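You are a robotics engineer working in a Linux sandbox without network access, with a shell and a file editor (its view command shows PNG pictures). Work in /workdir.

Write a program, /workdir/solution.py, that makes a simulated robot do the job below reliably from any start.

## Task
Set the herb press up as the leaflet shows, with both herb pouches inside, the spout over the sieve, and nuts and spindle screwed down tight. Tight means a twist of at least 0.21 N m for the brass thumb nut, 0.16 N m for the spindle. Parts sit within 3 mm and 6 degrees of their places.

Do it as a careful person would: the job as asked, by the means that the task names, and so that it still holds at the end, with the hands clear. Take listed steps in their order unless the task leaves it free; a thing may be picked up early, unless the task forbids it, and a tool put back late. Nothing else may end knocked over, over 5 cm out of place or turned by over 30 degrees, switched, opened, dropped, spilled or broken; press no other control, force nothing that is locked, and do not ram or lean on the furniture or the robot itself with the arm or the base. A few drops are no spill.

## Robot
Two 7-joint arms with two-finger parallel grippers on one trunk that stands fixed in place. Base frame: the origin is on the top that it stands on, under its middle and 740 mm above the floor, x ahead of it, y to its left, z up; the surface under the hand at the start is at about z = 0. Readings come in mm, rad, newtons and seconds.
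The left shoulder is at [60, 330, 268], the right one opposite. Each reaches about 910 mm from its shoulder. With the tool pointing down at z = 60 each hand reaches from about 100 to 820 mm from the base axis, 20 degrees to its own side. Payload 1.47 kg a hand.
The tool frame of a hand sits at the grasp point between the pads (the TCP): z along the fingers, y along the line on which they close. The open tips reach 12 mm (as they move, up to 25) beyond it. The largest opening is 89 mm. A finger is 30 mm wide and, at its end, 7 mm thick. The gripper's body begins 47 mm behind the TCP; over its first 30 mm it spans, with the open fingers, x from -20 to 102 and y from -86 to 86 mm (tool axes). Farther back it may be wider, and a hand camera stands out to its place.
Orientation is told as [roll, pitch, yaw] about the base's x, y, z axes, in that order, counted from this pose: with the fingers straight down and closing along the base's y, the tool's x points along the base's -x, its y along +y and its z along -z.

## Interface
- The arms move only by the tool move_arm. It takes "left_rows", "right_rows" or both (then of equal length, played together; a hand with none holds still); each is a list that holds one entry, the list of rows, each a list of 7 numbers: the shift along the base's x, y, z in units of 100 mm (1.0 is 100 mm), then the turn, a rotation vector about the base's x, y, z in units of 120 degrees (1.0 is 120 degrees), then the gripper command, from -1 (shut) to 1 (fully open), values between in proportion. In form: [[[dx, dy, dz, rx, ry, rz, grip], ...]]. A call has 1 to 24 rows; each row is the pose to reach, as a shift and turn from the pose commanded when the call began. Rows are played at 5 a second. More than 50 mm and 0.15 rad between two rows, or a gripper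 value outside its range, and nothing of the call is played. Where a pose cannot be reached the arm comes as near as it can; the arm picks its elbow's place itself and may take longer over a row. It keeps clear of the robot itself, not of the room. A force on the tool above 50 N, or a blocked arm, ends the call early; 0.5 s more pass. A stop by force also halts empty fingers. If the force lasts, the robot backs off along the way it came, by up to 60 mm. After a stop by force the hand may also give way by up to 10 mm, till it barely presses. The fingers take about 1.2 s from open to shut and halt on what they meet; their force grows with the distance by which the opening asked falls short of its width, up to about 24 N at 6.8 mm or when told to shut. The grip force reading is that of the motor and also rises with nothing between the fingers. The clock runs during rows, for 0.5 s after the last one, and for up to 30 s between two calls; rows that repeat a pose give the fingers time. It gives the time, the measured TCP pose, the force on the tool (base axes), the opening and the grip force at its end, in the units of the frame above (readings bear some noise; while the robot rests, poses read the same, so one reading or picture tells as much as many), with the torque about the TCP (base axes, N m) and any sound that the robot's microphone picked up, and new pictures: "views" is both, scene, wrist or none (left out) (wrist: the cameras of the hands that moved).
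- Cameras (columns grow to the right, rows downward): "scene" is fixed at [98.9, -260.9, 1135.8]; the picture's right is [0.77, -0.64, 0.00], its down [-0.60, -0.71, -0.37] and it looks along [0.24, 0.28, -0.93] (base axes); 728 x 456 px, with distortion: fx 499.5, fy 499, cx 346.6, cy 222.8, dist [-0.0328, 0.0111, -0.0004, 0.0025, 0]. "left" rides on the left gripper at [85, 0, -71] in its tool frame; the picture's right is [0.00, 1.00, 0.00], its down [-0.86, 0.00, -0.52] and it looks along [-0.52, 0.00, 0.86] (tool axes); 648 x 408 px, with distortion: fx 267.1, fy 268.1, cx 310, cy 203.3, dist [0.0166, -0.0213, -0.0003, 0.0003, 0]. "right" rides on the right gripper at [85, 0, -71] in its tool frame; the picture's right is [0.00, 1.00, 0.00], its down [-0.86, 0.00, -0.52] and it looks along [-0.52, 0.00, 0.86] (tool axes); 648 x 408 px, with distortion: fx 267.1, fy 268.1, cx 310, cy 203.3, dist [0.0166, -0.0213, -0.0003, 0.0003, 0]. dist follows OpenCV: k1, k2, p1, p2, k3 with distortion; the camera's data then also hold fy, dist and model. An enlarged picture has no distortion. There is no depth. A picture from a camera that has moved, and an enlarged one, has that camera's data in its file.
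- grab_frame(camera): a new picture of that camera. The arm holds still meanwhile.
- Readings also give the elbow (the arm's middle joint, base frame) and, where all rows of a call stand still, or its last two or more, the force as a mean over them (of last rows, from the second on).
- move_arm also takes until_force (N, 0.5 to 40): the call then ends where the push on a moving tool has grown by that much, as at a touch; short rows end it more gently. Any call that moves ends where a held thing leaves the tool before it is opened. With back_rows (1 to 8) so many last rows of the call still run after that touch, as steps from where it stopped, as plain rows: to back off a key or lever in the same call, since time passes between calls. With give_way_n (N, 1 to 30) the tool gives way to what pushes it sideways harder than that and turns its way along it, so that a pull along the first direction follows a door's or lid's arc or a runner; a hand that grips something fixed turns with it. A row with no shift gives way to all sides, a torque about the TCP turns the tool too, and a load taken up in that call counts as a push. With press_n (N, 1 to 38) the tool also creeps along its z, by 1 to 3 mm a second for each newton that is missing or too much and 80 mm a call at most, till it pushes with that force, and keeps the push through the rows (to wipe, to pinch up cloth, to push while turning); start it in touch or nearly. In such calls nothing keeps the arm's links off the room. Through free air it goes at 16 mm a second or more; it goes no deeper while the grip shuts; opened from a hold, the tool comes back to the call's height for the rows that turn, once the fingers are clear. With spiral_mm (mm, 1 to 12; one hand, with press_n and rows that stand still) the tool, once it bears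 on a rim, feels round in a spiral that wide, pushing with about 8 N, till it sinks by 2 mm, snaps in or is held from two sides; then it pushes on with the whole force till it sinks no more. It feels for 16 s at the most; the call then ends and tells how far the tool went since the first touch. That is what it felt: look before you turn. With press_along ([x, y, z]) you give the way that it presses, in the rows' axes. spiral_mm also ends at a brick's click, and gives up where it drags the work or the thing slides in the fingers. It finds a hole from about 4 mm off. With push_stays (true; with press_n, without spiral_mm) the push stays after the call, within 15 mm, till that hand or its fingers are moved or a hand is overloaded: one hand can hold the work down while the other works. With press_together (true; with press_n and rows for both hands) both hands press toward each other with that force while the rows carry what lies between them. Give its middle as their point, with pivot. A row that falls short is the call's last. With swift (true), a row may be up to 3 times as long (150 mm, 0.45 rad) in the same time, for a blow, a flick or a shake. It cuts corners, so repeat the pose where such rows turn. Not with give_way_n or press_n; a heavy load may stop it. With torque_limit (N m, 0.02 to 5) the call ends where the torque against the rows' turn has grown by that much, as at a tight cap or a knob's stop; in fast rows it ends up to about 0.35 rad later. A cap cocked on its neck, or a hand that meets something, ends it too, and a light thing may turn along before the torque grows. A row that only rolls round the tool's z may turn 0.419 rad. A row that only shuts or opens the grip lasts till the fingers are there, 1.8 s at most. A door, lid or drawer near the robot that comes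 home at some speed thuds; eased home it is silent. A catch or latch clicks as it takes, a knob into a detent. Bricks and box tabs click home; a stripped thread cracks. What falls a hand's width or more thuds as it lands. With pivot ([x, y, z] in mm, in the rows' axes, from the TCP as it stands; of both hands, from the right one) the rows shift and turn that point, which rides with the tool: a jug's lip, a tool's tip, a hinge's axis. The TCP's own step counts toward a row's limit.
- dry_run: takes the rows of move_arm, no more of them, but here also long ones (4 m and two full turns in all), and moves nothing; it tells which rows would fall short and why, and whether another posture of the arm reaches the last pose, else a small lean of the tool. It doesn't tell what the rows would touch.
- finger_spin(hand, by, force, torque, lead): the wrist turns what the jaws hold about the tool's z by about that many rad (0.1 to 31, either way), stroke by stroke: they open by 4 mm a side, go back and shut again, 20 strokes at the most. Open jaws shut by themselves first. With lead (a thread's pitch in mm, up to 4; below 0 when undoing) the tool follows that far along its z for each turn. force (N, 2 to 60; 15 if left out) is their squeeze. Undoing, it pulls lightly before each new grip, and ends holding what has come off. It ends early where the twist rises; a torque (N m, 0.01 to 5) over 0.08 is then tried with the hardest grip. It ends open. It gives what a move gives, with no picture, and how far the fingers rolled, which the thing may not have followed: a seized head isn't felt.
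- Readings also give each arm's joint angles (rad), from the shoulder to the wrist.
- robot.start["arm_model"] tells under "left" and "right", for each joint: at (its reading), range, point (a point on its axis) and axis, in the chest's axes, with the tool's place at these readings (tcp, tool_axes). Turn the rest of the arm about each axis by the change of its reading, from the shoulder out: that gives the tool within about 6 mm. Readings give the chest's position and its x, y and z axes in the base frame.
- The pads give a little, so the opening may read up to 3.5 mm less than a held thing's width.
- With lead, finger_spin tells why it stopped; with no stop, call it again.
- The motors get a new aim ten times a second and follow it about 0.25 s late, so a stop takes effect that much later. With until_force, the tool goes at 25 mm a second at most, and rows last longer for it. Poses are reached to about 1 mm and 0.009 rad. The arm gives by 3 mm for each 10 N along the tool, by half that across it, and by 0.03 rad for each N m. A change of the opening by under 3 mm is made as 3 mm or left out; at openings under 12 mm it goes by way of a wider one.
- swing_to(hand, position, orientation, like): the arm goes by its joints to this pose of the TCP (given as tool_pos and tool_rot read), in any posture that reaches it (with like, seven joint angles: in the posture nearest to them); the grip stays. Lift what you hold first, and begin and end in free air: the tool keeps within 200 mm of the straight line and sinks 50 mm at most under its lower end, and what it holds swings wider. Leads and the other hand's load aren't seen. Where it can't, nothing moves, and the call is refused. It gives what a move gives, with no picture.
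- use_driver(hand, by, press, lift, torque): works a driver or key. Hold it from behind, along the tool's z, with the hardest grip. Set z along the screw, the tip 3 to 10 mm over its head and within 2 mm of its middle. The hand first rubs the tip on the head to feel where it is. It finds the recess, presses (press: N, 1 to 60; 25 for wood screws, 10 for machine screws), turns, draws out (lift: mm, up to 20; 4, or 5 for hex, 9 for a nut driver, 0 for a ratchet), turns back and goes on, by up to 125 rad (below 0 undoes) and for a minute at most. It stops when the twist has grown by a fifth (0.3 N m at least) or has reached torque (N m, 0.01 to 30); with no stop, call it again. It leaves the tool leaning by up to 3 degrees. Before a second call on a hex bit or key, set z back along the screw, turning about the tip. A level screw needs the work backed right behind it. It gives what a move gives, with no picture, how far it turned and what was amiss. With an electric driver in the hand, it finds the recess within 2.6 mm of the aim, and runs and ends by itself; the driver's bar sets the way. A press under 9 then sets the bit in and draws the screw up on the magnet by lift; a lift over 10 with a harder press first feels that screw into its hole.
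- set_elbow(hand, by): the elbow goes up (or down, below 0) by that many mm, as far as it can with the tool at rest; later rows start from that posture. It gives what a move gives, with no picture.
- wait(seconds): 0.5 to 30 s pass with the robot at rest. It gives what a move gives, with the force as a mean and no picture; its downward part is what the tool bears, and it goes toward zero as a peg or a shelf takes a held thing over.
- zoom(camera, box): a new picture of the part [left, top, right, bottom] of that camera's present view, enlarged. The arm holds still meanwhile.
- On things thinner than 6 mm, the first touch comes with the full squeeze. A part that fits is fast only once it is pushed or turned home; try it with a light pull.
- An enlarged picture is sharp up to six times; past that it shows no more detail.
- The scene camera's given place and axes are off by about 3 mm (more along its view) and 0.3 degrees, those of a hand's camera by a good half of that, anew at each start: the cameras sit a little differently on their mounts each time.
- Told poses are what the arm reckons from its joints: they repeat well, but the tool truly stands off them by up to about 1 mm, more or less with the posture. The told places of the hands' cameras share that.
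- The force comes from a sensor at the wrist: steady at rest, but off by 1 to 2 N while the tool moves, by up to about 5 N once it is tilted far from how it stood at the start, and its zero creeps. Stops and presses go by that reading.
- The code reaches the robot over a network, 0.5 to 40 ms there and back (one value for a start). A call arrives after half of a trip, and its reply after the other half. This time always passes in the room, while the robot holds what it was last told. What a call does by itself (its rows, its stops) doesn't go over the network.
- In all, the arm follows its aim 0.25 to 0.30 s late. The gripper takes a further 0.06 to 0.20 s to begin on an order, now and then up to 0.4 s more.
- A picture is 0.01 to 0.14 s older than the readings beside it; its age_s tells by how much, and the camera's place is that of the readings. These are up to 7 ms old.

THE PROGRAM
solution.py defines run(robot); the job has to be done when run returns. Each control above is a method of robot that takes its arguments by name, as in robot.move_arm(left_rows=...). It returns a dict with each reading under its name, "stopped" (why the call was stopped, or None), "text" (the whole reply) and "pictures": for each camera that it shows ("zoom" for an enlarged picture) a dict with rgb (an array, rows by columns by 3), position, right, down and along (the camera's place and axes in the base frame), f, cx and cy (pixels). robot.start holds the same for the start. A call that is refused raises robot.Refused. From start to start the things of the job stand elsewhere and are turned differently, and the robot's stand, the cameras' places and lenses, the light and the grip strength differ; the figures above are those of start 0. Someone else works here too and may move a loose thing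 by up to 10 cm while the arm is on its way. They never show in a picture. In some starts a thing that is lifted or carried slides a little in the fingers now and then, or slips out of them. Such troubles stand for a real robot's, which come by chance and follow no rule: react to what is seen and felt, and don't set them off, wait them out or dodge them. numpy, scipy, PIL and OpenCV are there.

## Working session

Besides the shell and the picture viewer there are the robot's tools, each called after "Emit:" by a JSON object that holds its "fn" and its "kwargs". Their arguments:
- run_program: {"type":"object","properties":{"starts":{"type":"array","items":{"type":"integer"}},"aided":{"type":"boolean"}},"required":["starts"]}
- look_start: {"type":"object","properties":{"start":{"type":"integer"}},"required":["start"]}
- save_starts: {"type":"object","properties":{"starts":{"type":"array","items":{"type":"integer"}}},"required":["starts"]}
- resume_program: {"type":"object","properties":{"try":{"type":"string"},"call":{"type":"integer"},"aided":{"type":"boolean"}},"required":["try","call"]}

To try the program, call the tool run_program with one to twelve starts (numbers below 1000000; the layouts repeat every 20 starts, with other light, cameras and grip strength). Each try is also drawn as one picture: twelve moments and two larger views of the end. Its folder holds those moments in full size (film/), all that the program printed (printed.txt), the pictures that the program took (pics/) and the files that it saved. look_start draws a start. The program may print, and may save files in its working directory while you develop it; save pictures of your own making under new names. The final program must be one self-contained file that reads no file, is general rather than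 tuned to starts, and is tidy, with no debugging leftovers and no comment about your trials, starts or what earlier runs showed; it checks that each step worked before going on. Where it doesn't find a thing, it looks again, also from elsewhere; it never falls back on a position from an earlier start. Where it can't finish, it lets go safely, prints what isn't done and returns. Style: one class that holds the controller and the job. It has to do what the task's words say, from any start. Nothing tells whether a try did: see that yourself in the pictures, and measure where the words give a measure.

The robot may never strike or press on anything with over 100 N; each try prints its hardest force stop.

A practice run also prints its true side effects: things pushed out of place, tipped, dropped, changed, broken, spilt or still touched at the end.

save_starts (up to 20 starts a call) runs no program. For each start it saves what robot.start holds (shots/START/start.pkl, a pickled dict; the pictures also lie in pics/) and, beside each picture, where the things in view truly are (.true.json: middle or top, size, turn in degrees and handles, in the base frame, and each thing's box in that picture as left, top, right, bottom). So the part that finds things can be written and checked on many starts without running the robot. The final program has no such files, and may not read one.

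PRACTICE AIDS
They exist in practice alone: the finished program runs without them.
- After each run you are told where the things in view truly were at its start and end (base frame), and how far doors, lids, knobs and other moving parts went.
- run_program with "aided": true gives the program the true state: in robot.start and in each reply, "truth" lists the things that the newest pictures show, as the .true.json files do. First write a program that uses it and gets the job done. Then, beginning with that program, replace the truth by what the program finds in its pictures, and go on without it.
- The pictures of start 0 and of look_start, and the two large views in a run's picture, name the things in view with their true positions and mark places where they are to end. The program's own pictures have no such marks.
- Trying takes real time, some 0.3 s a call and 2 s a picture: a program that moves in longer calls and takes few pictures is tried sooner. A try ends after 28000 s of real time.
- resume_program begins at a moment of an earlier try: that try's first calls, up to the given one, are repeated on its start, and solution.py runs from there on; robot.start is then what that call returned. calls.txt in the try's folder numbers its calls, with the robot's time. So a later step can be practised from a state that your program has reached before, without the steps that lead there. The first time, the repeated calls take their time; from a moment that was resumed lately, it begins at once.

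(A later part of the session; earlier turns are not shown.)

```bash
cd /workdir; cat src/14_steps.py src/20_arm.py
```

```text
def at(x, y, z, yaw=0.0):
    return pose(yawed(yaw), (x, y, z))


def twists(count):
    return [at(0, 0, 0, 2 * np.pi * k / count) for k in range(count)]


# How parts are held: the width between the fingers, how far over the part's foot their tips stay, by how much
# they open to let go, and in how many ways round its axis the part is the same to them.
HOLDS = {kind: Rec(width=width, tip=tip, release=release, twists=twists(count))
         for kind, (width, tip, release, count) in {
             "beaker": (44, 17, 11, 18), "sieve": (46.8, 10.5, 11, 18), "pan": (5, 10, 11, 1),
             "disc": (49, 4, 4.5, 18), "sleeve": (58, 38, 11, 18), "pouch": (46.2, 9, 11, 18),
             "plunger": (22, 19, 11, 18), "crossbar": (28, 2.5, 11, 2), "nut": (29.4, 4.5, 11, 18),
             "spindle": (46, 71, 14, 6)}.items()}


# Where a part can be gripped when it does not stand: heights on its axis, each with the part's width there.
WAISTS = {"beaker": ((18, 44), (9, 44), (27, 44)), "sieve": ((15, 46.8), (11.5, 46.8)), "disc": ((4.5, 49), (1, 49), (7, 49)),
          "sleeve": ((31, 58), (45, 58), (17, 58)), "pouch": ((10, 46.2),), "plunger": ((25, 22), (31, 22), (4, 50)),
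          "nut": ((10.5, 29.4), (7.5, 29.4), (13.5, 29.4)), "spindle": ((79, 50), (49, 11))}


def upright_grasps(kind, tilts=(0.0,)):
    """Grasps on a part that stands upright, with the tool leaning by the tilts about the closing line."""
    hold, grasps = HOLDS[kind], []
    if kind == "pan":
        spots = [at(0, 0, 0, a) @ at(0, side, 0) for a in np.arange(0, 6.2, np.pi / 8) for side in (44, -44)]
        spots = [spot for spot in spots if spot[0, 3] < 30]
    else:
        spots = [at(0, 0, 0, np.pi / 2 if kind == "crossbar" else 0)]
    for spot, tilt in itertools.product(spots, tilts):
        corner = 0 if kind == "pan" else np.clip(45 * tilt, -9, 9)     # leaning fingers grip near their lower corner
        edge = pose(turn([0, tilt, 0]), (hold.tip + (15 - abs(corner)) * abs(np.sin(tilt))) * UP)
        tool = spot @ edge @ pose(DOWNWARD, (-corner, 0, tip_reach(hold.width)))
        grasps.append(Rec(tool=tool, width=hold.width, cost=6 * abs(tilt)))
    return grasps


def slant_grasp(height, width, slant, cost, depth=10.0, corner=0.0):
    """A grasp across a round part, the fingers pointing by the slant away from its foot.

    That height of the part's axis lies so deep between the pads, and so far from their middle toward a corner.
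    """
    tool = pose(turn([0, slant, 0]), height * UP) @ pose(DOWNWARD, (0, 0, 0)) @ at(-corner, 0, depth - tip_reach(width))
    return Rec(tool=tool, width=width, cost=cost)


# The lying spindle is stood up by its knob's rim. Where the rim has no room beside it, it is pinched by its faces.
KNOB_GRASPS = [slant_grasp(*WAISTS["spindle"][0], side * slant, rank)
               for rank, slant in enumerate((0.8, 1.0, 0.6, 1.2)) for side in (1, -1)]
KNOB_PINCHES = [Rec(tool=at(0, 0, 79, roll) @ pose(turn([0, -np.pi / 2, 0]), (9 + tip_reach(15), 0, 0)) @ at(0, 0, 0, side),
                    width=15, cost=1.5 + abs(roll)) for roll in (0, 0.3, -0.3) for side in (np.pi / 2, -np.pi / 2)]


@functools.cache
def turning_grasps(kind):
    """All slanting grasps that leave a part free of the hand's body; the less firm, the higher their cost."""
    grasps = []
    for (rank, (height, width)), (depth, corner) in itertools.product(
            enumerate(WAISTS[kind]), ((10, 0), (8, 7), (8, -7), (5, 10), (5, -10))):
        for slant in np.radians(np.arange(-170, 180, 10)):
            grasp = slant_grasp(height, width, slant, 0.5 * rank + 0.02 * corner ** 2, depth, corner)
            points = apply(grasp.tool, np.vstack(hand_points(round(width + 6))))
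            if min(distance_to(solid, points).min() for solid in SHAPES[kind].solids) > 2:
                grasps.append(grasp)
    return grasps + (KNOB_PINCHES if kind == "spindle" else [])


def grasps_between(kind, place, rest):
    """For each width of the part, the best grasps with which it can be taken as it lies and laid down in that rest."""
    ends = [[end @ twist for twist in twists_of(kind, end)[:2]] for end in (place, rest)]

    def cost(grasp):
        tools = [[way @ grasp.tool for way in end] for end in ends]
        return grasp.cost + sum(min([(np.pi - lean(tool)) ** 2 for tool in end if from_above(tool, grasp.width)],
                                    default=np.inf) for end in tools)

    grasps = sorted((grasp for grasp in turning_grasps(kind) if cost(grasp) < np.inf), key=cost)
    return [[grasp for grasp in grasps if grasp.width == width][:10] for width in dict.fromkeys(g.width for g in grasps)]


def landings(kind):
    """The ways to lay a part down, the nearest to its usual one first. From a lean it settles upright."""
    shape = SHAPES[kind]
    leans = {"spindle": (), "disc": ((0.3, 4), (1.2, 20))}.get(kind, ((0.3, 4),))
    return (shape.rests[:1] + [shifted(tipped(shape.bounds, shape.middle, tilt), gap * UP) for tilt, gap in leans]
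            + [shifted(rest, 4 * UP) for rest in shape.rests[1:]])


def from_above(tool, width):
    """Whether the hand at this pose points down rather than sideways and stays off the bench."""
    heights = [points @ tool[2, :3] + tool[2, 3] for points in hand_points(round(width))]
    return lean(tool) > 1.9 and min(map(np.min, heights[:4])) > 1 and min(map(np.min, heights[4:])) > 4


def twists_of(kind, place):
    """The turns about its axis in which a part can be gripped: a lying one only with the fingers side by side."""
    if abs(place[2, 2]) > 0.98:
        return HOLDS[kind].twists
    return [at(0, 0, 0, np.arctan2(place[2, 1], place[2, 0]) + half) for half in (0, np.pi)]


def make_step(seat, mouth, slack, support, ways=18, drop=0.0, aside=0.0, base="frame", thread=None):
    """Where a part goes, from the base, in so many ways round its axis.

    Its foot meets the support at the height of the mouth. It is let go drop over its seat, or up to slack higher.
    While its seat is sighted it waits aside by so much.
    """
    return Rec(seat=seat, seats=[seat @ twist for twist in twists(ways)], depth=mouth - seat[2, 3] - drop,
               slack=slack, support=support, drop=drop, aside=aside, base=base, thread=thread)


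# A thread's pitch, the twist to tighten it with, and from what height over its seat the part may begin to bear.
NUT_THREAD = Rec(pitch=1.25, torque=0.28, bears=0.8)
SPINDLE_THREAD = Rec(pitch=4.0, torque=0.23, bears=3.0)

# Sideways shifts with which a part is tried on its seat.
PECKS = [np.zeros(3)] + [yawed(k * np.pi / 3)[0] for k in (0, 3, 1, 4, 2, 5)]
HOVER = 24.0
STEPS = {
    "beaker": make_step(at(BEAKER_X, 0, 14.5), 18, 1.8, "frame", aside=-15),
    "sieve": make_step(at(BEAKER_X, 0, 41), 50.5, 3, "beaker", aside=-15),
    "pan": make_step(at(0, 0, 65.8, np.pi), 69, 1.8, "frame", ways=1),
    "disc": make_step(at(0, 0, 69.2), 75.5, 1.8, "pan", drop=2.6),
    "sleeve": make_step(at(0, 0, 70.3), 78.5, 2.5, "disc"),
    "pouch 1": make_step(at(0, 0, 78.6), 132.3, 2, "sleeve", drop=47),
    "pouch 2": make_step(at(0, 0, 98.6), 132.3, 2, "sleeve", drop=27),
    "plunger": make_step(at(0, 0, 118.6), 132.3, 5, "sleeve"),
    "crossbar": make_step(at(0, 0, 165), 190, 2.5, "frame", ways=2, aside=45),
    "nut 1": make_step(at(0, -POST_Y, 181), 190, 3, "frame", drop=7, thread=NUT_THREAD),
    "nut 2": make_step(at(0, POST_Y, 181), 190, 3, "frame", drop=7, thread=NUT_THREAD),
    "spindle": make_step(at(0, 0, 156), 183, 6, "crossbar", drop=21, thread=SPINDLE_THREAD),
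}
INTO_HOLE = make_step(at(0, 0, 4), 30, 8, "block", base="block")


class HerbPress:
    """Assembles the herb press with whichever arm suits each step."""

    def __init__(self, robot):
        self.robot = robot
        self.reading = robot.start
        self.chains = {hand: self.zero_chain(hand) for hand in HANDS}
        self.grip = {hand: 1.0 for hand in HANDS}
        self.mount = {hand: np.eye(4) for hand in HANDS}
        self.load = {hand: None for hand in HANDS}
        self.aim = {hand: self.tool(hand) for hand in HANDS}
        self.lens = {hand: Rec(seat=np.linalg.inv(self.tool(hand)) @ camera_pose(picture), focal=picture["f"],
                               centre=np.array([picture["cx"], picture["cy"]]),
                               size=np.array(picture["rgb"].shape[1::-1]))
                     for hand, picture in robot.start["pictures"].items() if hand in HANDS}
        self.places = {}
        self.last_seen = {}
        self.in_press = []
        self.held = None
        self.solids = {"mast": [cylinder(48, (0, 90), x=-5), box((-110, 78), (-26, 26), (70, 125)),
                                cylinder(24, (0, 640), frame=pose(turn([0, -0.253, 0]), [-6, 0, 110])),
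                                box((-210, -50), (-90, 90), (690, 900))]}
        self.rng = np.random.default_rng(0)

    # ------------------------------------------------------------------ arm model

    def zero_chain(self, hand):
        """The arm's joint axes, tool and covering balls with all joints at zero."""
        model = self.robot.start["arm_model"][hand]
        points = np.array(model["point"], float) + self.robot.start["chest position"]
        axes = np.array(model["axis"], float)
        axes /= np.linalg.norm(axes, axis=1, keepdims=True)
        tool = pose(Rotation.from_matrix(np.array(model["tool_axes"]).T).as_matrix(),
                    np.add(model["tcp"], self.robot.start["chest position"]))
        for i, angle in enumerate(model["at"]):
            back = turn(-angle * axes[i])
            undo = pose(back, points[i] - back @ points[i])
            points[i:], axes[i:], tool = apply(undo, points[i:]), axes[i:] @ back.T, undo @ tool
        mirror = [1, -1 if hand == "left" else 1, 1]
        return Rec(points=points, axes=axes, tool=tool, limits=np.array(model["range"], float),
                   balls=points[0] + ARM_BALLS[:, 1:4] * mirror, sense=np.sign(axes[6] @ tool[:3, 2]))

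    def links(self, hand, joints):
        """For each row of joint angles the poses of base and links; the last one is the tool's."""
        chain = self.chains[hand]
        poses = np.tile(np.eye(4), (len(joints), 9, 1, 1))
        for i in range(7):
            step = np.tile(np.eye(4), (len(joints), 1, 1))
            step[:, :3, :3] = turn(joints[:, i:i + 1] * chain.axes[i])
            step[:, :3, 3] = chain.points[i] - step[:, :3, :3] @ chain.points[i]
            poses[:, i + 1] = poses[:, i] @ step
        poses[:, 8] = poses[:, 7] @ chain.tool
        return poses

    def solve(self, hand, targets, seeds, keep_swivel=True):
        """Joint angles for tool poses, and which of them are reached well inside the joints' ranges."""
        chain, joints = self.chains[hand], np.array(seeds, float)
        for _ in range(30):
            poses = self.links(hand, joints)
            error = np.hstack([(targets[:, :3, 3] - poses[:, 8, :3, 3]) / 300,
                               turn_between(poses[:, 8, :3, :3], targets[:, :3, :3])])
            reached = np.abs(error).max(1) < 3e-4
            if reached.all():
                break
            axes = np.einsum("nkij,kj->nki", poses[:, :7, :3, :3], chain.axes)
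            points = np.einsum("nkij,kj->nki", poses[:, :7, :3, :3], chain.points) + poses[:, :7, :3, 3]
            rates = np.concatenate([np.cross(axes, poses[:, 8:, :3, 3] - points) / 300, axes], 2)
            if keep_swivel:
                rates[:, 2] = 0
            normal = np.swapaxes(rates, 1, 2) @ rates + 1e-3 * np.eye(6)
            step = (rates @ np.linalg.solve(normal, error[..., None]))[..., 0]
            joints += step / np.maximum(1, np.abs(step).max(1, keepdims=True) / 0.5)
        joints = (joints + np.pi) % (2 * np.pi) - np.pi
        inside = ((joints > chain.limits[:, 0] + 0.07) & (joints < chain.limits[:, 1] - 0.07)).all(1)
        return joints, reached & inside & (joints[:, 3] > 0.62)

    def postures(self, hand, targets, swivels):
        """Elbow-up postures for each tool pose and each angle of the upper arm's roll joint."""
        chain = self.chains[hand]
        targets = np.repeat(targets, len(swivels), 0)
        wrist = targets[:, :3, 3] - 247 * targets[:, :3, 2] - chain.points[0]
        bearing = np.arctan2(wrist[:, 1], wrist[:, 0])
        heading = np.arctan2(-targets[:, 0, 1], targets[:, 1, 1])
        seeds = np.tile([0, -0.2, 0, 2.0, 0, 1.3, 0], (len(targets), 1))
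        seeds[:, 2] = np.tile(swivels, len(targets) // len(swivels))
        seeds[:, 0] = bearing * chain.axes[0, 2] - seeds[:, 2]
        seeds[:, 6] = (bearing - heading) * chain.axes[0, 2] - np.pi
        return self.solve(hand, targets, seeds)

    def ball_centres(self, hand, poses):
        links = poses[:, ARM_BALLS[:, 0].astype(int)]
        return np.einsum("nkij,kj->nki", links[..., :3, :3], self.chains[hand].balls) + links[..., :3, 3]

    def outline(self, hand, joints):
        """Centres and radii of balls that cover arm and hand, for each row of joint angles."""
        poses = self.links(hand, joints)
        centres = HAND_BALLS[:, :3] @ np.swapaxes(poses[:, 8, :3, :3], 1, 2) + poses[:, 8:, :3, 3]
        return (np.concatenate([self.ball_centres(hand, poses), centres], 1),
                np.concatenate([ARM_BALLS[:, 4], HAND_BALLS[:, 3]]))

    def cloud(self, tools, opening, load):
        """Points all over hand and load for each tool pose; those of the finger ends come first."""
        local = np.vstack(hand_points(round(opening)) + [surface_points(solid, 14) for solid in load or []])
        return local @ np.swapaxes(tools[:, :3, :3], 1, 2) + tools[:, None, :3, 3]

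    def clearance(self, hand, joints, opening, load=None, ignore=(), alone=False):
        """For each row of joint angles, how far arm, hand and load stay from all that is known.

        With alone, only the other arm's column and shoulder count, for the rest of it can make way.
        """
        if len(joints) > 200:
            return np.concatenate([self.clearance(hand, part, opening, load, ignore, alone)
                                   for part in np.array_split(joints, len(joints) // 200 + 1)])
        poses = self.links(hand, joints)
        balls, radii = self.ball_centres(hand, poses), ARM_BALLS[:, 4] + ARM_MARGIN
        points = self.cloud(poses[:, 8], opening, load)
        first = sum(map(len, hand_points(round(opening))[:4])) if "bench" in ignore else 0
        least = np.minimum((balls[:, 4:, 2] - radii[4:]).min(1), points[:, first:, 2].min(1))
        for name, solids in self.solids.items():
            for solid in solids if name not in ignore else []:
                least = np.minimum(least, (distance_to(solid, balls[:, 4:]) - radii[4:]).min(1))
                near = distance_to(solid, poses[:, 8, :3, 3]) < 230
                least[near] = np.minimum(least[near], distance_to(solid, points[near]).min(1))
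        if alone:
            centres, sizes = self.chains[OTHER[hand]].points[0] + PARKED_BALLS[:, :3], PARKED_BALLS[:, 3]
        else:
            (centres,), sizes = self.outline(OTHER[hand], self.joints(OTHER[hand])[None])
        return np.min([least, ball_gap(points[:, ::4], 0, balls[:, :9], radii[:9]),
                       ball_gap(balls[:, 17:], radii[17:], balls[:, :7], ARM_BALLS[:7, 4]),
                       ball_gap(balls, radii, centres, sizes + ARM_MARGIN),
                       ball_gap(points[:, ::4], 0, centres, sizes + ARM_MARGIN)], axis=0)

    def rate(self, hand, routes, opening, load=None, ignore=(), alone=False):
        """The best posture for each route (a row of tool poses): its joints all along, its clearance and its cost."""
        routes, count = np.array(routes), len(SWIVELS)
        joints, valid = self.postures(hand, routes[:, 0], SWIVELS)
        index, track = np.nonzero(valid)[0] // count, joints[valid][:, None]
        for step in range(1, routes.shape[1]):
            if len(index):
                joints, valid = self.solve(hand, routes[index, step], track[:, -1], keep_swivel=False)
                index, track = index[valid], np.concatenate([track, joints[:, None]], 1)[valid]
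        if not len(index):
            return []
        gaps = self.clearance(hand, track.reshape(-1, 7), opening, load, ignore, alone).reshape(len(index), -1)
        costs = (np.maximum(0, 1 - gaps / 22) ** 2).max(1) * 12 + (np.maximum(0, 1 - gaps / 45) ** 2).mean(1) * 2
        costs += 0.3 * np.abs(track[:, 0, 2]) + 0.12 * np.abs(track[:, 0] - self.joints(hand)).sum(1)
        spare = np.minimum(track - self.chains[hand].limits[:, 0], self.chains[hand].limits[:, 1] - track)
        costs += 4 * np.maximum(0, 1 - spare / 0.25).max((1, 2))
        costs += self.rng.uniform(0, 0.3, len(costs))
        best = [min(np.nonzero(index == i)[0], key=costs.__getitem__) for i in np.unique(index)]
        options = [Rec(hand=hand, index=index[i], route=routes[index[i]], joints=track[i], gap=gaps[i].min(),
                       cost=costs[i]) for i in best]
        return sorted((option for option in options if option.gap > 2), key=lambda option: option.cost)

    # ------------------------------------------------------------------ motion

    def call(self, name, **arguments):
        try:
            reply = getattr(self.robot, name)(**arguments)
        except self.robot.Refused as refusal:
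            raise RuntimeError(f"{name} was refused: {refusal}") from refusal
        self.trace("  call", name, reply) if reply.get("stopped") else None
        if "t" in reply and "left_tool_pos" in reply:
            self.reading = reply
        return reply

    def joints(self, hand):
        return np.array(self.reading[hand + "_joint angles"], float)

    def tool(self, hand):
        axes = Rotation.from_euler("xyz", self.reading[hand + "_tool_rot"]).as_matrix() @ DOWNWARD
        return pose(axes, self.reading[hand + "_tool_pos"])

    def opening(self, hand):
        return self.reading[hand + "_grip_width"]

    def force(self, hand):
        return np.array(self.reading[hand + "_ft_force"], float)

    def play(self, hand, steps, **options):
        """Play (shift, rotation vector) steps with the present grip. False if something stopped them."""
        rows = [[*map(float, np.divide(shift, 100)), *map(float, np.divide(spin, 2 * np.pi / 3)), self.grip[hand]]
                for shift, spin in steps]
        stopped = self.call("move_arm", **{hand + "_rows": [rows]}, **options)["stopped"]
        shift, spin = steps[-1]
        aim = pose(turn(spin) @ self.aim[hand][:3, :3], self.aim[hand][:3, 3] + shift)
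        astray = np.linalg.norm(aim[:3, 3] - self.tool(hand)[:3, 3]) > 6
        self.aim[hand] = self.tool(hand) if stopped or astray or "press_n" in options else aim
        return not stopped

    def nudge(self, hand, shift, spin=(0, 0, 0), step=25.0, swing=0.12, **options):
        """Move the tool along a straight line, by step mm and swing rad a row if the call has rows enough."""
        shift, spin = np.asarray(shift, float), np.asarray(spin, float)
        count = int(np.ceil(np.clip(max(np.linalg.norm(shift) / step, np.linalg.norm(spin) / swing), 1, 23)))
        shares = [(k + 1) / count for k in range(count)] + [1.0]
        return self.play(hand, [(shift * share, spin * share) for share in shares], **options)

    def wrist(self, hand):
        """How far the wrist has rolled about the tool's z, in the sense that tightens."""
        return self.joints(hand)[6] * self.chains[hand].sense

    def roll(self, hand, angle, pitch=0.0, **options):
        """Roll the tool about its z, following a thread of that pitch. False if something stopped it."""
        half = self.aim[hand][:3, 2] * angle / 2
        return all(self.nudge(hand, half * pitch / (2 * np.pi), half, swing=0.36, **options) for _ in range(2))

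    def glide(self, hand, target, **options):
        aim = self.aim[hand]
        return self.nudge(hand, target[:3, 3] - aim[:3, 3], turn_between(aim[:3, :3], target[:3, :3]), **options)

    def set_opening(self, hand, opening):
        self.grip[hand] = float(np.clip(2 * opening / FULL_OPENING - 1, -1, 1))
        self.nudge(hand, (0, 0, 0))

    def find_way(self, hand, goal):
        """Joint-space waypoints to the goal: straight, else over the top, else by a detour."""
        start, opening, load = self.joints(hand), self.opening(hand), self.load[hand]

        def measure(joints):
            """Clearance, height of the lowest point over the travel floor, and where the hand is, seen from above."""
            lowest = self.cloud(self.links(hand, joints)[:, 8], opening, load)[..., 2].min(1)
            return (self.clearance(hand, joints, opening, load), lowest - TRAVEL_FLOOR,
                    self.outline(hand, joints)[0][:, -len(HAND_BALLS):, :2])

        def clear(margin, *stops):
            """Whether the way keeps the margin. Near tight ends it need only widen as the hand moves aside."""
            for first, last in zip(stops, stops[1:]):
                gaps, heights, spots = measure(np.linspace(first, last, int(np.abs(last - first).max() / 0.035) + 2))
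                aside = np.linalg.norm(spots[:, None] - end_spots, axis=3).max(2)
                needed = np.maximum(end_gaps + 0.15 * aside, np.minimum(end_gaps + aside, 5)).min(1) - 2
                if (gaps < np.minimum(needed, margin)).any() or \
                        (heights < np.minimum((end_heights + aside).min(1) - 2, 18)).any():
                    return False
            return True

        end_gaps, end_heights, end_spots = measure(np.array([start, goal]))
        require(end_gaps[1] > 0, f"the {hand} arm has no room where it is to go")
        if clear(18, start, goal):
            return [goal]
        ends, limits = self.links(hand, np.array([start, goal]))[:, 8], self.chains[hand].limits
        for margin, detours in ((18, 0), (18, 40), (10, 0), (6, 120)):
            for height in (140, 190, 240, 290, 350, 420):
                lifted = ends.copy()
                lifted[:, 2, 3] = np.maximum(lifted[:, 2, 3], height)
                (first, last), valid = self.solve(hand, lifted, [start, goal])
                first, last = (first if valid[0] else start), (last if valid[1] else goal)
                if not clear(margin, last, goal):
                    continue
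                if load and not detours:        # a load stays low for as long as it can
                    vias = start + np.outer((0.7, 0.5, 0.3), last - start)
                    low = self.links(hand, vias)[:, 8]
                    low[:, 2, 3] = ends[0, 2, 3]
                    vias, valid = self.solve(hand, low, vias)
                    for via in vias[valid]:
                        if clear(margin, start, via, last):
                            return [via, last, goal]
                if not clear(margin, start, first):
                    continue
                if not detours and clear(margin, first, last):
                    return [first, last, goal]
                vias = (first + last) / 2 + self.rng.normal(size=(detours + 1, 7)) * [.4, .4, .4, .4, .2, .3, .6]
                vias = np.clip(vias, limits[:, 0] + 0.12, limits[:, 1] - 0.12)
                vias = vias[self.clearance(hand, vias, opening, load) > margin]
                for via in sorted(vias, key=lambda q: np.abs(2 * q - first - last).sum())[:detours // 8]:
                    if clear(margin, first, via, last):
                        return [first, via, last, goal]
        raise RuntimeError(f"the {hand} arm finds no clear way")

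    def carry(self, hand, joints):
        """Follow the way to a near posture at a gentle pace, so that a load that slips is not flung."""
        def steps(count):
            tools = self.links(hand, np.linspace(self.joints(hand), joints, count + 1))[:, 8]
            return np.stack([(tools - self.aim[hand])[:, :3, 3], turn_between(self.aim[hand][:3, :3], tools[:, :3, :3])], 1)

        count = int(np.ceil((np.linalg.norm(np.diff(steps(20), axis=0), axis=2) * 20 / [24, 0.13]).max()))
        if count > 18:
            self.carry(hand, (self.joints(hand) + joints) / 2)
            return self.carry(hand, joints)
        require(self.play(hand, steps(count)[1:]), f"the {hand} arm was stopped on its way")

    def travel(self, hand, goal):
        """Swing to a posture along a checked way."""
        for waypoint in self.find_way(hand, goal):
            start = self.joints(hand)
            change = np.abs(waypoint - start)
            count = int(np.ceil(max(change[:6].max() / 0.7, change[6] / 2.0))) if change.max() > 0.01 else 0
            for k in range(count):
                joints = start + (waypoint - start) * (k + 1) / count
                if self.load[hand]:
                    self.carry(hand, joints)
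                    if np.abs(self.joints(hand) - joints).max() < 0.08:
                        continue
                tool = self.links(hand, joints[None])[0, 8]
                angles = Rotation.from_matrix(tool[:3, :3] @ DOWNWARD).as_euler("xyz")
                stopped = self.call("swing_to", hand=hand, position=tool[:3, 3].tolist(),
                                    orientation=angles.tolist(), like=joints.tolist())["stopped"]
                self.aim[hand] = self.tool(hand) if stopped else tool
                require(not stopped, f"the {hand} arm was stopped on its way")

    def make_way(self, hand, postures):
        """Park the other arm clear of the hand's way through these postures, unless it is clear already."""
        other, stops = OTHER[hand], np.vstack([self.joints(hand), postures])
        way = np.vstack([np.linspace(start, end, 6) for start, end in zip(stops, stops[1:])])
        centres, radii = self.outline(hand, way)
        swivel, tilt, bearing, bend = self.rng.uniform((-1.4, -0.8, -1.6, 0.9), (1.4, 0.4, 1.0, 2.4), (500, 4)).T
        now = self.joints(other)
        joints = np.column_stack([bearing - swivel, tilt, swivel, bend, 0 * tilt, np.pi - tilt - bend, now[6] + 0 * tilt])
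        joints = np.vstack([now, joints[self.clearance(other, joints, self.opening(other)) > 22]])
        balls, sizes = self.outline(other, joints)
        gaps = np.min([ball_gap(balls[:, 4:], sizes[4:], some, radii) for some in centres], axis=0)
        costs = 12 * np.abs(joints - now).sum(1) - np.minimum(gaps, 110) + 0.3 * np.maximum(0, 300 - balls[:, -2, 2])
        for i in np.argsort(costs)[:8] if gaps[0] < 70 else ():
            try:
                return self.travel(other, joints[i])
            except RuntimeError:
                continue

    def go(self, hand, postures):
        """Clear the way for all the postures and swing to the first."""
        self.make_way(hand, postures)
        self.travel(hand, postures[0])
```

```bash
cd /workdir; cat src/30_survey.py src/40_sight.py
```

```text
    # ------------------------------------------------------------------ looking

    def note(self, name, place):
        self.places[name], self.last_seen[name] = place, apply(place, SHAPES[kind_of(name)].middle)
        self.solids[name] = placed(place, SHAPES[kind_of(name)].solids)

    def forget(self, name):
        self.places.pop(name, None)
        self.solids.pop(name, None)

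    def screens(self, *but):
        """All known solids but those of the named things."""
        return [solid for name, solids in self.solids.items() if name not in but for solid in solids]

    def snap(self, hand, window):
        """A shot of that window of the hand camera's view."""
        picture = self.call("zoom", camera=hand, box=[round(float(v)) for v in window])["pictures"]["zoom"]
        shot = make_shot(picture, self.mount[hand])
        shot.hand, shot.tool = hand, shot.told @ np.linalg.inv(self.lens[hand].seat)
        shot.screens = placed(shot.tool, hand_solids(self.opening(hand))[:-2])
        self.keep("snap", shot, picture)
        return shot

    def look(self, hand, points, margin=14):
        """A shot that is filled by the points, with a margin in mm."""
        lens = self.lens[hand]
        view = Rec(camera=self.tool(hand) @ lens.seat, focal=lens.focal, centre=lens.centre)
        pixels = project(view, (points[:, None] + margin * np.vstack([np.eye(3), -np.eye(3)])).reshape(-1, 3))
        low, high = pixels.min(0).clip(0, lens.size), pixels.max(0).clip(0, lens.size)
        finest = lens.focal / np.linalg.norm(points.mean(0) - view.camera[:3, 3]) / 3.5     # 3.5 pixels a mm
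        size = lens.size * np.clip(((high - low) / lens.size).max(), min(max(finest, 0.25), 1), 1)
        corner = ((low + high - size) / 2).clip(0, lens.size - size)
        return self.snap(hand, [*corner, *(corner + size)])

    def overview(self, hand, y, near, jitter=0.0):
        """Two wide shots from high above, of the bench near the robot or of its far part."""
        x, z, pitch = (320, 350, 0.55) if near else (360, 380, 0.0)
        origin = np.array([x, y, z]) + jitter * self.rng.uniform(-1, 1, 3) * [1, 1, 0]
        routes = [[pose(yawed(a) @ turn([0, pitch, 0]) @ DOWNWARD, origin)] for a in np.linspace(-0.45, 0.45, 7)]
        self.solids["anything"] = [box((100, 700), (-700, 700), (0, 165))]
        options = self.rate(hand, routes, self.opening(hand), alone=True)
        try:
            require(options, "no posture")
            self.go(hand, options[0].joints)
        except RuntimeError:
            return []
        finally:
            del self.solids["anything"]
        width, height = self.lens[hand].size
        return [self.snap(hand, [left * width, 0, (left + 0.57) * width, 0.64 * height]) for left in (0, 0.43)]

    def overviews(self, jitter=0.0):
        sides = {"right": -230, "left": self.places["frame"][1, 3] + 270}
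        return [shot for near in (False, True) for hand in sides for shot in self.overview(hand, sides[hand], near, jitter)]

    def find(self, shots, names, least=0.5, lost=None):
        """Find the named things in the shots, the surest first. Gives the names that are still missing.

        Things of the lost kind may have tumbled.
        """
        for name in names:
            self.forget(name)
        screens, bench = self.screens(), grid((380, 720, 0), 3) + [380, 40, 0]
        block = bench[distance_to(self.solids["block"][0], bench) < 1] if "block" in self.solids else bench[:0]
        for solid in screens:
            bench = bench[distance_to(solid, bench + 5 * UP) > 10]
        found = [sighting for kind in dict.fromkeys(map(kind_of, names))
                 for rests, spots in ((SHAPES[kind].rests[:None if kind == lost else 1], bench), (SHAPES[kind].perches, block))
                 for rest in rests for shot in shots for sighting in sightings(shot, kind, rest, spots, screens)]
        missing = list(names)
        while found := [s for s in found if s.score > least and s.kind in map(kind_of, missing)]:
            best = max(found, key=lambda sighting: sighting.score)
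            name = next(name for name in missing if kind_of(name) == best.kind)
            self.note(name, best.place)
            self.trace("found", name, self.last_seen[name], round(np.degrees(lean(best.place))), round(best.score, 2))
            missing.remove(name)
            found = [s for s in found if s is not best and not overlaps(s, best.kind, best.place)]
        return missing

    def find_fixture(self, shots, kind):
        """Find the leaflet or the block, which stand to the right of the press. False if no shot shows it."""
        shape, screens, results = SHAPES[kind], self.screens(kind), []
        guess = apply(self.places["frame"], FIXTURES[kind].near)
        for shot in shots:
            if in_view(shot, guess[None]).all():
                place = search(shot, shape, [pose(yawed(a), guess) for a in np.arange(-0.14, 0.15, 0.02)],
                               FIXTURES[kind].reach, 3, screens)
                place = fit([shot], shape, place, (4, 4, 0.5, 0.002, 0.002, 0.03), screens)
                score, share = judge(shot, shape, place, screens)
                results.append((score * min(1, 2 * share), place))
        score, place = max(results, key=lambda result: result[0], default=(0, None))
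        if score > 0.5:
            self.trace("found", kind, place[:3, 3], round(score, 2))
            self.note(kind, place)
        return score > 0.5

    def calibrate(self, hand):
        """Learn the camera's seat on the hand from shots of the frame with the wrist rolled three ways."""
        frame, shape, screens = self.places["frame"], SHAPES["frame"], self.screens("frame")
        routes = [[frame @ pose(yawed(a) @ DOWNWARD, (-15, 0, 250))] for a in np.arange(0, 6.2, 0.8)]
        options = self.rate(hand, routes, self.opening(hand), alone=True)
        require(options, f"the {hand} arm cannot reach the press")
        joints, shots = options[0].joints[0].copy(), []
        for roll in np.array([2.1, 0, -2.1]) * np.copysign(1, self.joints(hand)[6]):
            joints[6] = roll
            self.go(hand, joints[None])
            shots.append(self.look(hand, apply(frame, shape.bounds[shape.bounds[:, 2] < 70]), 4))
        guesses = [shifted(frame, z * UP) for z in np.arange(-9, 10, 1.5)]
        seen = [fit([shot], shape, search(shot, shape, guesses, (12, 12, 0), 1.5, screens),
                    (3, 3, 3, 0.01, 0.01, 0.02), screens) for shot in shots]
        rates = np.vstack([np.hstack([np.eye(3)[:, :2], -shot.camera[:3, :3]]) for shot in shots])
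        x, y, *offset = np.linalg.lstsq(rates, np.concatenate([place[:3, 3] for place in seen]), rcond=None)[0]
        frame = pose(yawed(np.mean([heading(place) for place in seen])), (x, y, 0))
        for shot in shots:
            shot.camera = shot.camera @ pose(np.eye(3), offset)
        for _ in range(2):
            frame = fit(shots, shape, frame, (3, 3, 0.2, 0.002, 0.002, 0.01), screens, (2, 2, 2, 0.005, 0.005, 0.005))
        scores = [judge(shot, shape, frame, screens)[0] for shot in shots]
        self.trace("calibrated", hand, frame[:3, 3], turn_between(np.eye(3), frame[:3, :3]) * 57.3, np.round(scores, 2))
        [self.keep("calib", shot, [("frame", frame)]) for shot in shots]
        require(np.mean(scores) > 0.6, f"the {hand} camera does not make out the frame")
        self.mount[hand] = np.linalg.inv(shots[0].told) @ shots[0].camera
        self.trace("mount", self.mount[hand][:3, 3], turn_between(np.eye(3), self.mount[hand][:3, :3]) * 57.3)
        self.note("frame", pose(yawed(heading(frame)), frame[:3, 3] * [1, 1, 0]))

    def survey(self):
        """Find the press and what stands round it, calibrate both cameras on it, and find the parts."""
        shots = []
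        self.solids["room"] = [box((-2000, 2000), (480, 1200), (0, 2000))]
        for hand, y in (("right", -230), ("right", -60), ("left", 200)):
            shots += self.overview(hand, y, near=False)
            if not self.find(shots[-2:], ["frame"], 0.55):
                break
        require("frame" in self.places, "the press frame was not found")
        self.solids["room"] = placed(self.places["frame"], ROOM)
        shots += self.overview("right", -230, near=True)
        for near in (False, True):
            shots += self.overview("left", self.places["frame"][1, 3] + 270, near)
        for kind in FIXTURES:
            found = self.find_fixture(shots, kind) or self.find_fixture(self.overviews(60), kind)
            require(found, f"the {kind} was not found")
        for hand in HANDS:
            self.persist(self.calibrate, hand)
        for shot in shots:
            shot.camera = shot.told @ self.mount[shot.hand]
        self.find_fixture(shots, "block")
        if self.find(shots, list(STEPS)):
            self.find(shots + self.overviews(70), list(STEPS))

    # ------------------------------------------------------------------ close looks

    def sight(self, shot, name, guesses, reach, spread, screens, pivot=None):
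        """The place of a thing that the shot shows near one of the guesses, and how well it shows there."""
        shape = SHAPES[kind_of(name)]
        place = search(shot, shape, guesses, (reach, reach, 0), reach / 7, screens)
        spread = (*spread[:5], spread[5] if shape.turns or abs(place[2, 2]) < 0.98 else 1e-4)
        place = fit([shot], shape, place, spread, screens, pivot=pivot)
        self.keep("sight", shot, [(name, place)])
        return place, judge(shot, shape, place, screens)[0]

    def sight_base(self, shot, base, screens):
        """Where the shot shows the frame or the block. What is in the press is noted as moving with the frame."""
        known = self.places[base]
        seen, score = self.sight(shot, base, [known], 3.5 if base == "frame" else 7, (1.5, 1.5, 0.7, 0.002, 0.002, 0.01),
                                 screens + self.screens(base))
        self.trace("  ", base, seen[:3, 3] - known[:3, 3], round(score, 2))
        if score < 0.5:
            return known
        moved = at(*seen[:2, 3], 0, heading(seen)) @ np.linalg.inv(known)
        for name in [base] + (self.in_press if base == "frame" else []):
            self.note(name, moved @ self.places[name])
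        return seen

    def sight_part(self, shot, name):
        """Where the shot shows a loose part that was known before, or None."""
        known, screens = self.places[name], self.screens(name)
        if lean(known) > 0.2:
            middle = at(*apply(known, SHAPES[kind_of(name)].middle))
            rolls, tilt = ((0, -0.26, 0.26, 0.52), 0.1) if name == "spindle" else ((0,), 0.01)
            guesses = [middle @ at(0, 0, 0, yaw) @ np.linalg.inv(middle) @ known @ at(0, 0, 0, roll)
                       for yaw in np.arange(-0.12, 0.13, 0.04) for roll in rolls]
            place, score = self.sight(shot, name, guesses, 7, (3, 3, 1.5, tilt, tilt, 0.1), screens)
        elif name == "spindle":
            hole = apply(self.sight_base(shot, "block", []), 17 * UP)
            guesses = [at(*hole[:2], 4, heading(known) + a) for a in np.arange(-0.5, 0.55, 0.1)]
            place = search(shot, SHAPES[name], guesses, (8, 8, 0), 1, screens)
            slant = turn(np.cross(UP, place[:3, 3] - hole) / 66)
            guess = pose(slant, hole - slant @ hole) @ at(*hole[:2], 4, heading(place))
            place, score = self.sight(shot, name, [guess], 0.7, (0.4, 0.4, 0.7, 0.05, 0.05, 0.1), screens, hole)
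        else:
            tilt = 0.05 if lean(known) > 0.03 else 0.003
            place, score = self.sight(shot, name, [known], 8.4, (3, 3, 1, tilt, tilt, 0.06), screens)
        self.trace("   seen", place[:3, 3], place[:3, 3] - known[:3, 3], round(lean(place), 3), round(score, 2))
        return place if score > (0.5 if lean(known) < 0.2 else 0.42) else None

    def sight_load(self, shot):
        """Where the shot shows the held part: as it was gripped, unless it has slid or swung in the fingers."""
        held, spread = self.held, (1.5, 1.5, 1.2, 0.03, 0.03, 0.03)
        rolls = np.arange(-0.5, 0.55, 0.1) if held.name == "spindle" else [0]
        place, score = self.sight(shot, held.name, [shot.tool @ held.place @ at(0, 0, 0, a) for a in rolls], 2.1, spread, [])
        pads = shot.tool @ raised(12)
        slid = [shifted(pads @ pose(turn([0, swing, 0]), (0, 0, 0)) @ np.linalg.inv(pads) @ place, -sunk * UP)
                for swing in np.arange(-0.3, 0.31, 0.05) for sunk in range(-3, 13, 3)]
        other, other_score = self.sight(shot, held.name, slid, 5.6, spread, [])
        self.trace("   alternative", round(score, 2), round(other_score, 2), (other - place)[:3, 3]) if other_score > score + 0.03 else None
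        if other_score > score + 0.1:
            place, score = other, other_score
        change = np.linalg.inv(shot.tool) @ place
        self.trace("   load", change[:3, 3] - held.place[:3, 3], turn_between(held.place[:3, :3], change[:3, :3]) * 57.3, round(score, 2))
        require(score > 0.42, "it does not show in the fingers")
        held.place = change
        self.load[held.hand] = placed(change, SHAPES[kind_of(held.name)].solids)
        return place

    def seat_of(self, name):
        """A part's place in the press, centred on the part that takes it."""
        step = STEPS[name]
        seat = self.places["frame"] @ step.seat
        if step.support in self.in_press:
            seat[:2, 3] = self.places[step.support][:2, 3]
        return seat

    def sight_seated(self, hand, name, heights, reach, spread):
        """Look for a part at these heights over its seat and note it there. False if it does not show."""
        shape = SHAPES[kind_of(name)]
        self.note(name, self.seat_of(name))
        shot = self.look(hand, np.vstack([apply(self.places[name] @ raised(z), shape.bounds) for z in heights]
                                         + [apply(self.places["frame"], ring(50, 65)[0])]), 8)
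        error = raised(self.sight_base(shot, "frame", [])[2, 3])
        seat, screens = error @ self.seat_of(name), self.screens(name)
        if kind_of(name) == "pouch":
            top = apply(seat, shape.patch[0])
            yellow = sample(shot.colour, project(shot, top)[None])[0, in_view(shot, top, screens), 2] > 0.14
            self.trace("   seated", name, yellow.sum(), len(yellow))
            return len(yellow) > 10 and yellow.mean() > 0.8
        rolls = np.arange(0, 1, 0.13) if name == "spindle" else [0]
        seen, score = self.sight(shot, name, [seat @ at(0, 0, z, a) for z in heights for a in rolls], reach, spread, screens)
        self.note(name, np.linalg.inv(error) @ seen)
        self.trace("   seated", name, self.off_seat(name)[:3, 3], turn_between(np.eye(3), self.off_seat(name)[:3, :3]) * 57.3, round(score, 2))
        return score > 0.42

    def sight_screwed(self, hand, name):
        """How high a part stands over its seat on its thread."""
        heights = np.arange(-4 * STEPS[name].thread.bears, STEPS[name].drop + 6, 1.5)
        for attempt in range(3):
            hand = self.hover_seat(name) if attempt else hand
            if self.sight_seated(hand, name, heights, 0.7, (0.4, 0.4, 2, 0.02, 0.02, 0.1)):
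                return self.off_seat(name)[2, 3]
        return None

    def off_seat(self, name):
        return np.linalg.inv(self.places["frame"] @ STEPS[name].seat) @ self.places[name]

    def hover(self, spot, heights):
        """Bring whichever hand suits over a spot. Gives that hand."""
        routes = [[pose(yawed(a) @ turn([0, tilt, 0]) @ DOWNWARD, (*spot[:2], z))]
                  for a in np.arange(0, 6.2, 0.5) for z in heights for tilt in (0, 0.3)]
        options = [option for hand in HANDS for option in self.rate(hand, routes, self.opening(hand), alone=True)[:1]]
        require(options, "no arm reaches over it")
        option = min(options, key=lambda option: option.cost)
        self.go(option.hand, option.joints)
        return option.hand

    def hover_seat(self, name):
        seat = self.seat_of(name)[:3, 3]
        return self.hover(seat + self.rng.uniform(-25, 25, 3), (max(seat[2] + 130, 240),))

    def find_below(self, name, least):
        """Look for a part, however it lies, from over the spot where it was last seen. False if it does not show."""
        kind, spot = kind_of(name), self.last_seen[name] * [1, 1, 0]
        shape, hand = SHAPES[kind], self.hover(spot, (240, 290))
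        if self.find([self.look(hand, spot[None], 150)], [name], least, kind):
            return False
        shot = self.look(hand, self.last_seen[name][None], 65)
        if self.find([shot], [name], least, kind):
            return False
        place = self.places[name]
        if shape.marks is not None and abs(place[2, 2]) > 0.9 and self.last_seen[name][2] < 20:
            faces = [at(*place[:2, 3], 0) @ shape.rests[i] for i in (0, -1)]
            plain, marked = sorted(faces, key=lambda face: apply(face, shape.marks)[0, 0, 2])
            score = edge_score(shot, apply(marked, shape.marks), grid((2.5, 2.5, 0), 0.5)).max()
            self.trace("   marks", round(score, 2))
            self.note(name, marked if score > 0.4 else plain)
        return True

    def look_for(self, name):
        """Find a part again: from over the spot where it was, else all over the bench."""
        loose = [other for other in STEPS if other not in self.in_press]
        for jitter, least in ((0, 0.55), (20, 0.46), (90, 0.4)):
            if jitter:
                self.find(self.overviews(jitter), loose, lost=kind_of(name))
            if name in self.last_seen and self.find_below(name, least):
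                return
        raise RuntimeError("it was not found")
```

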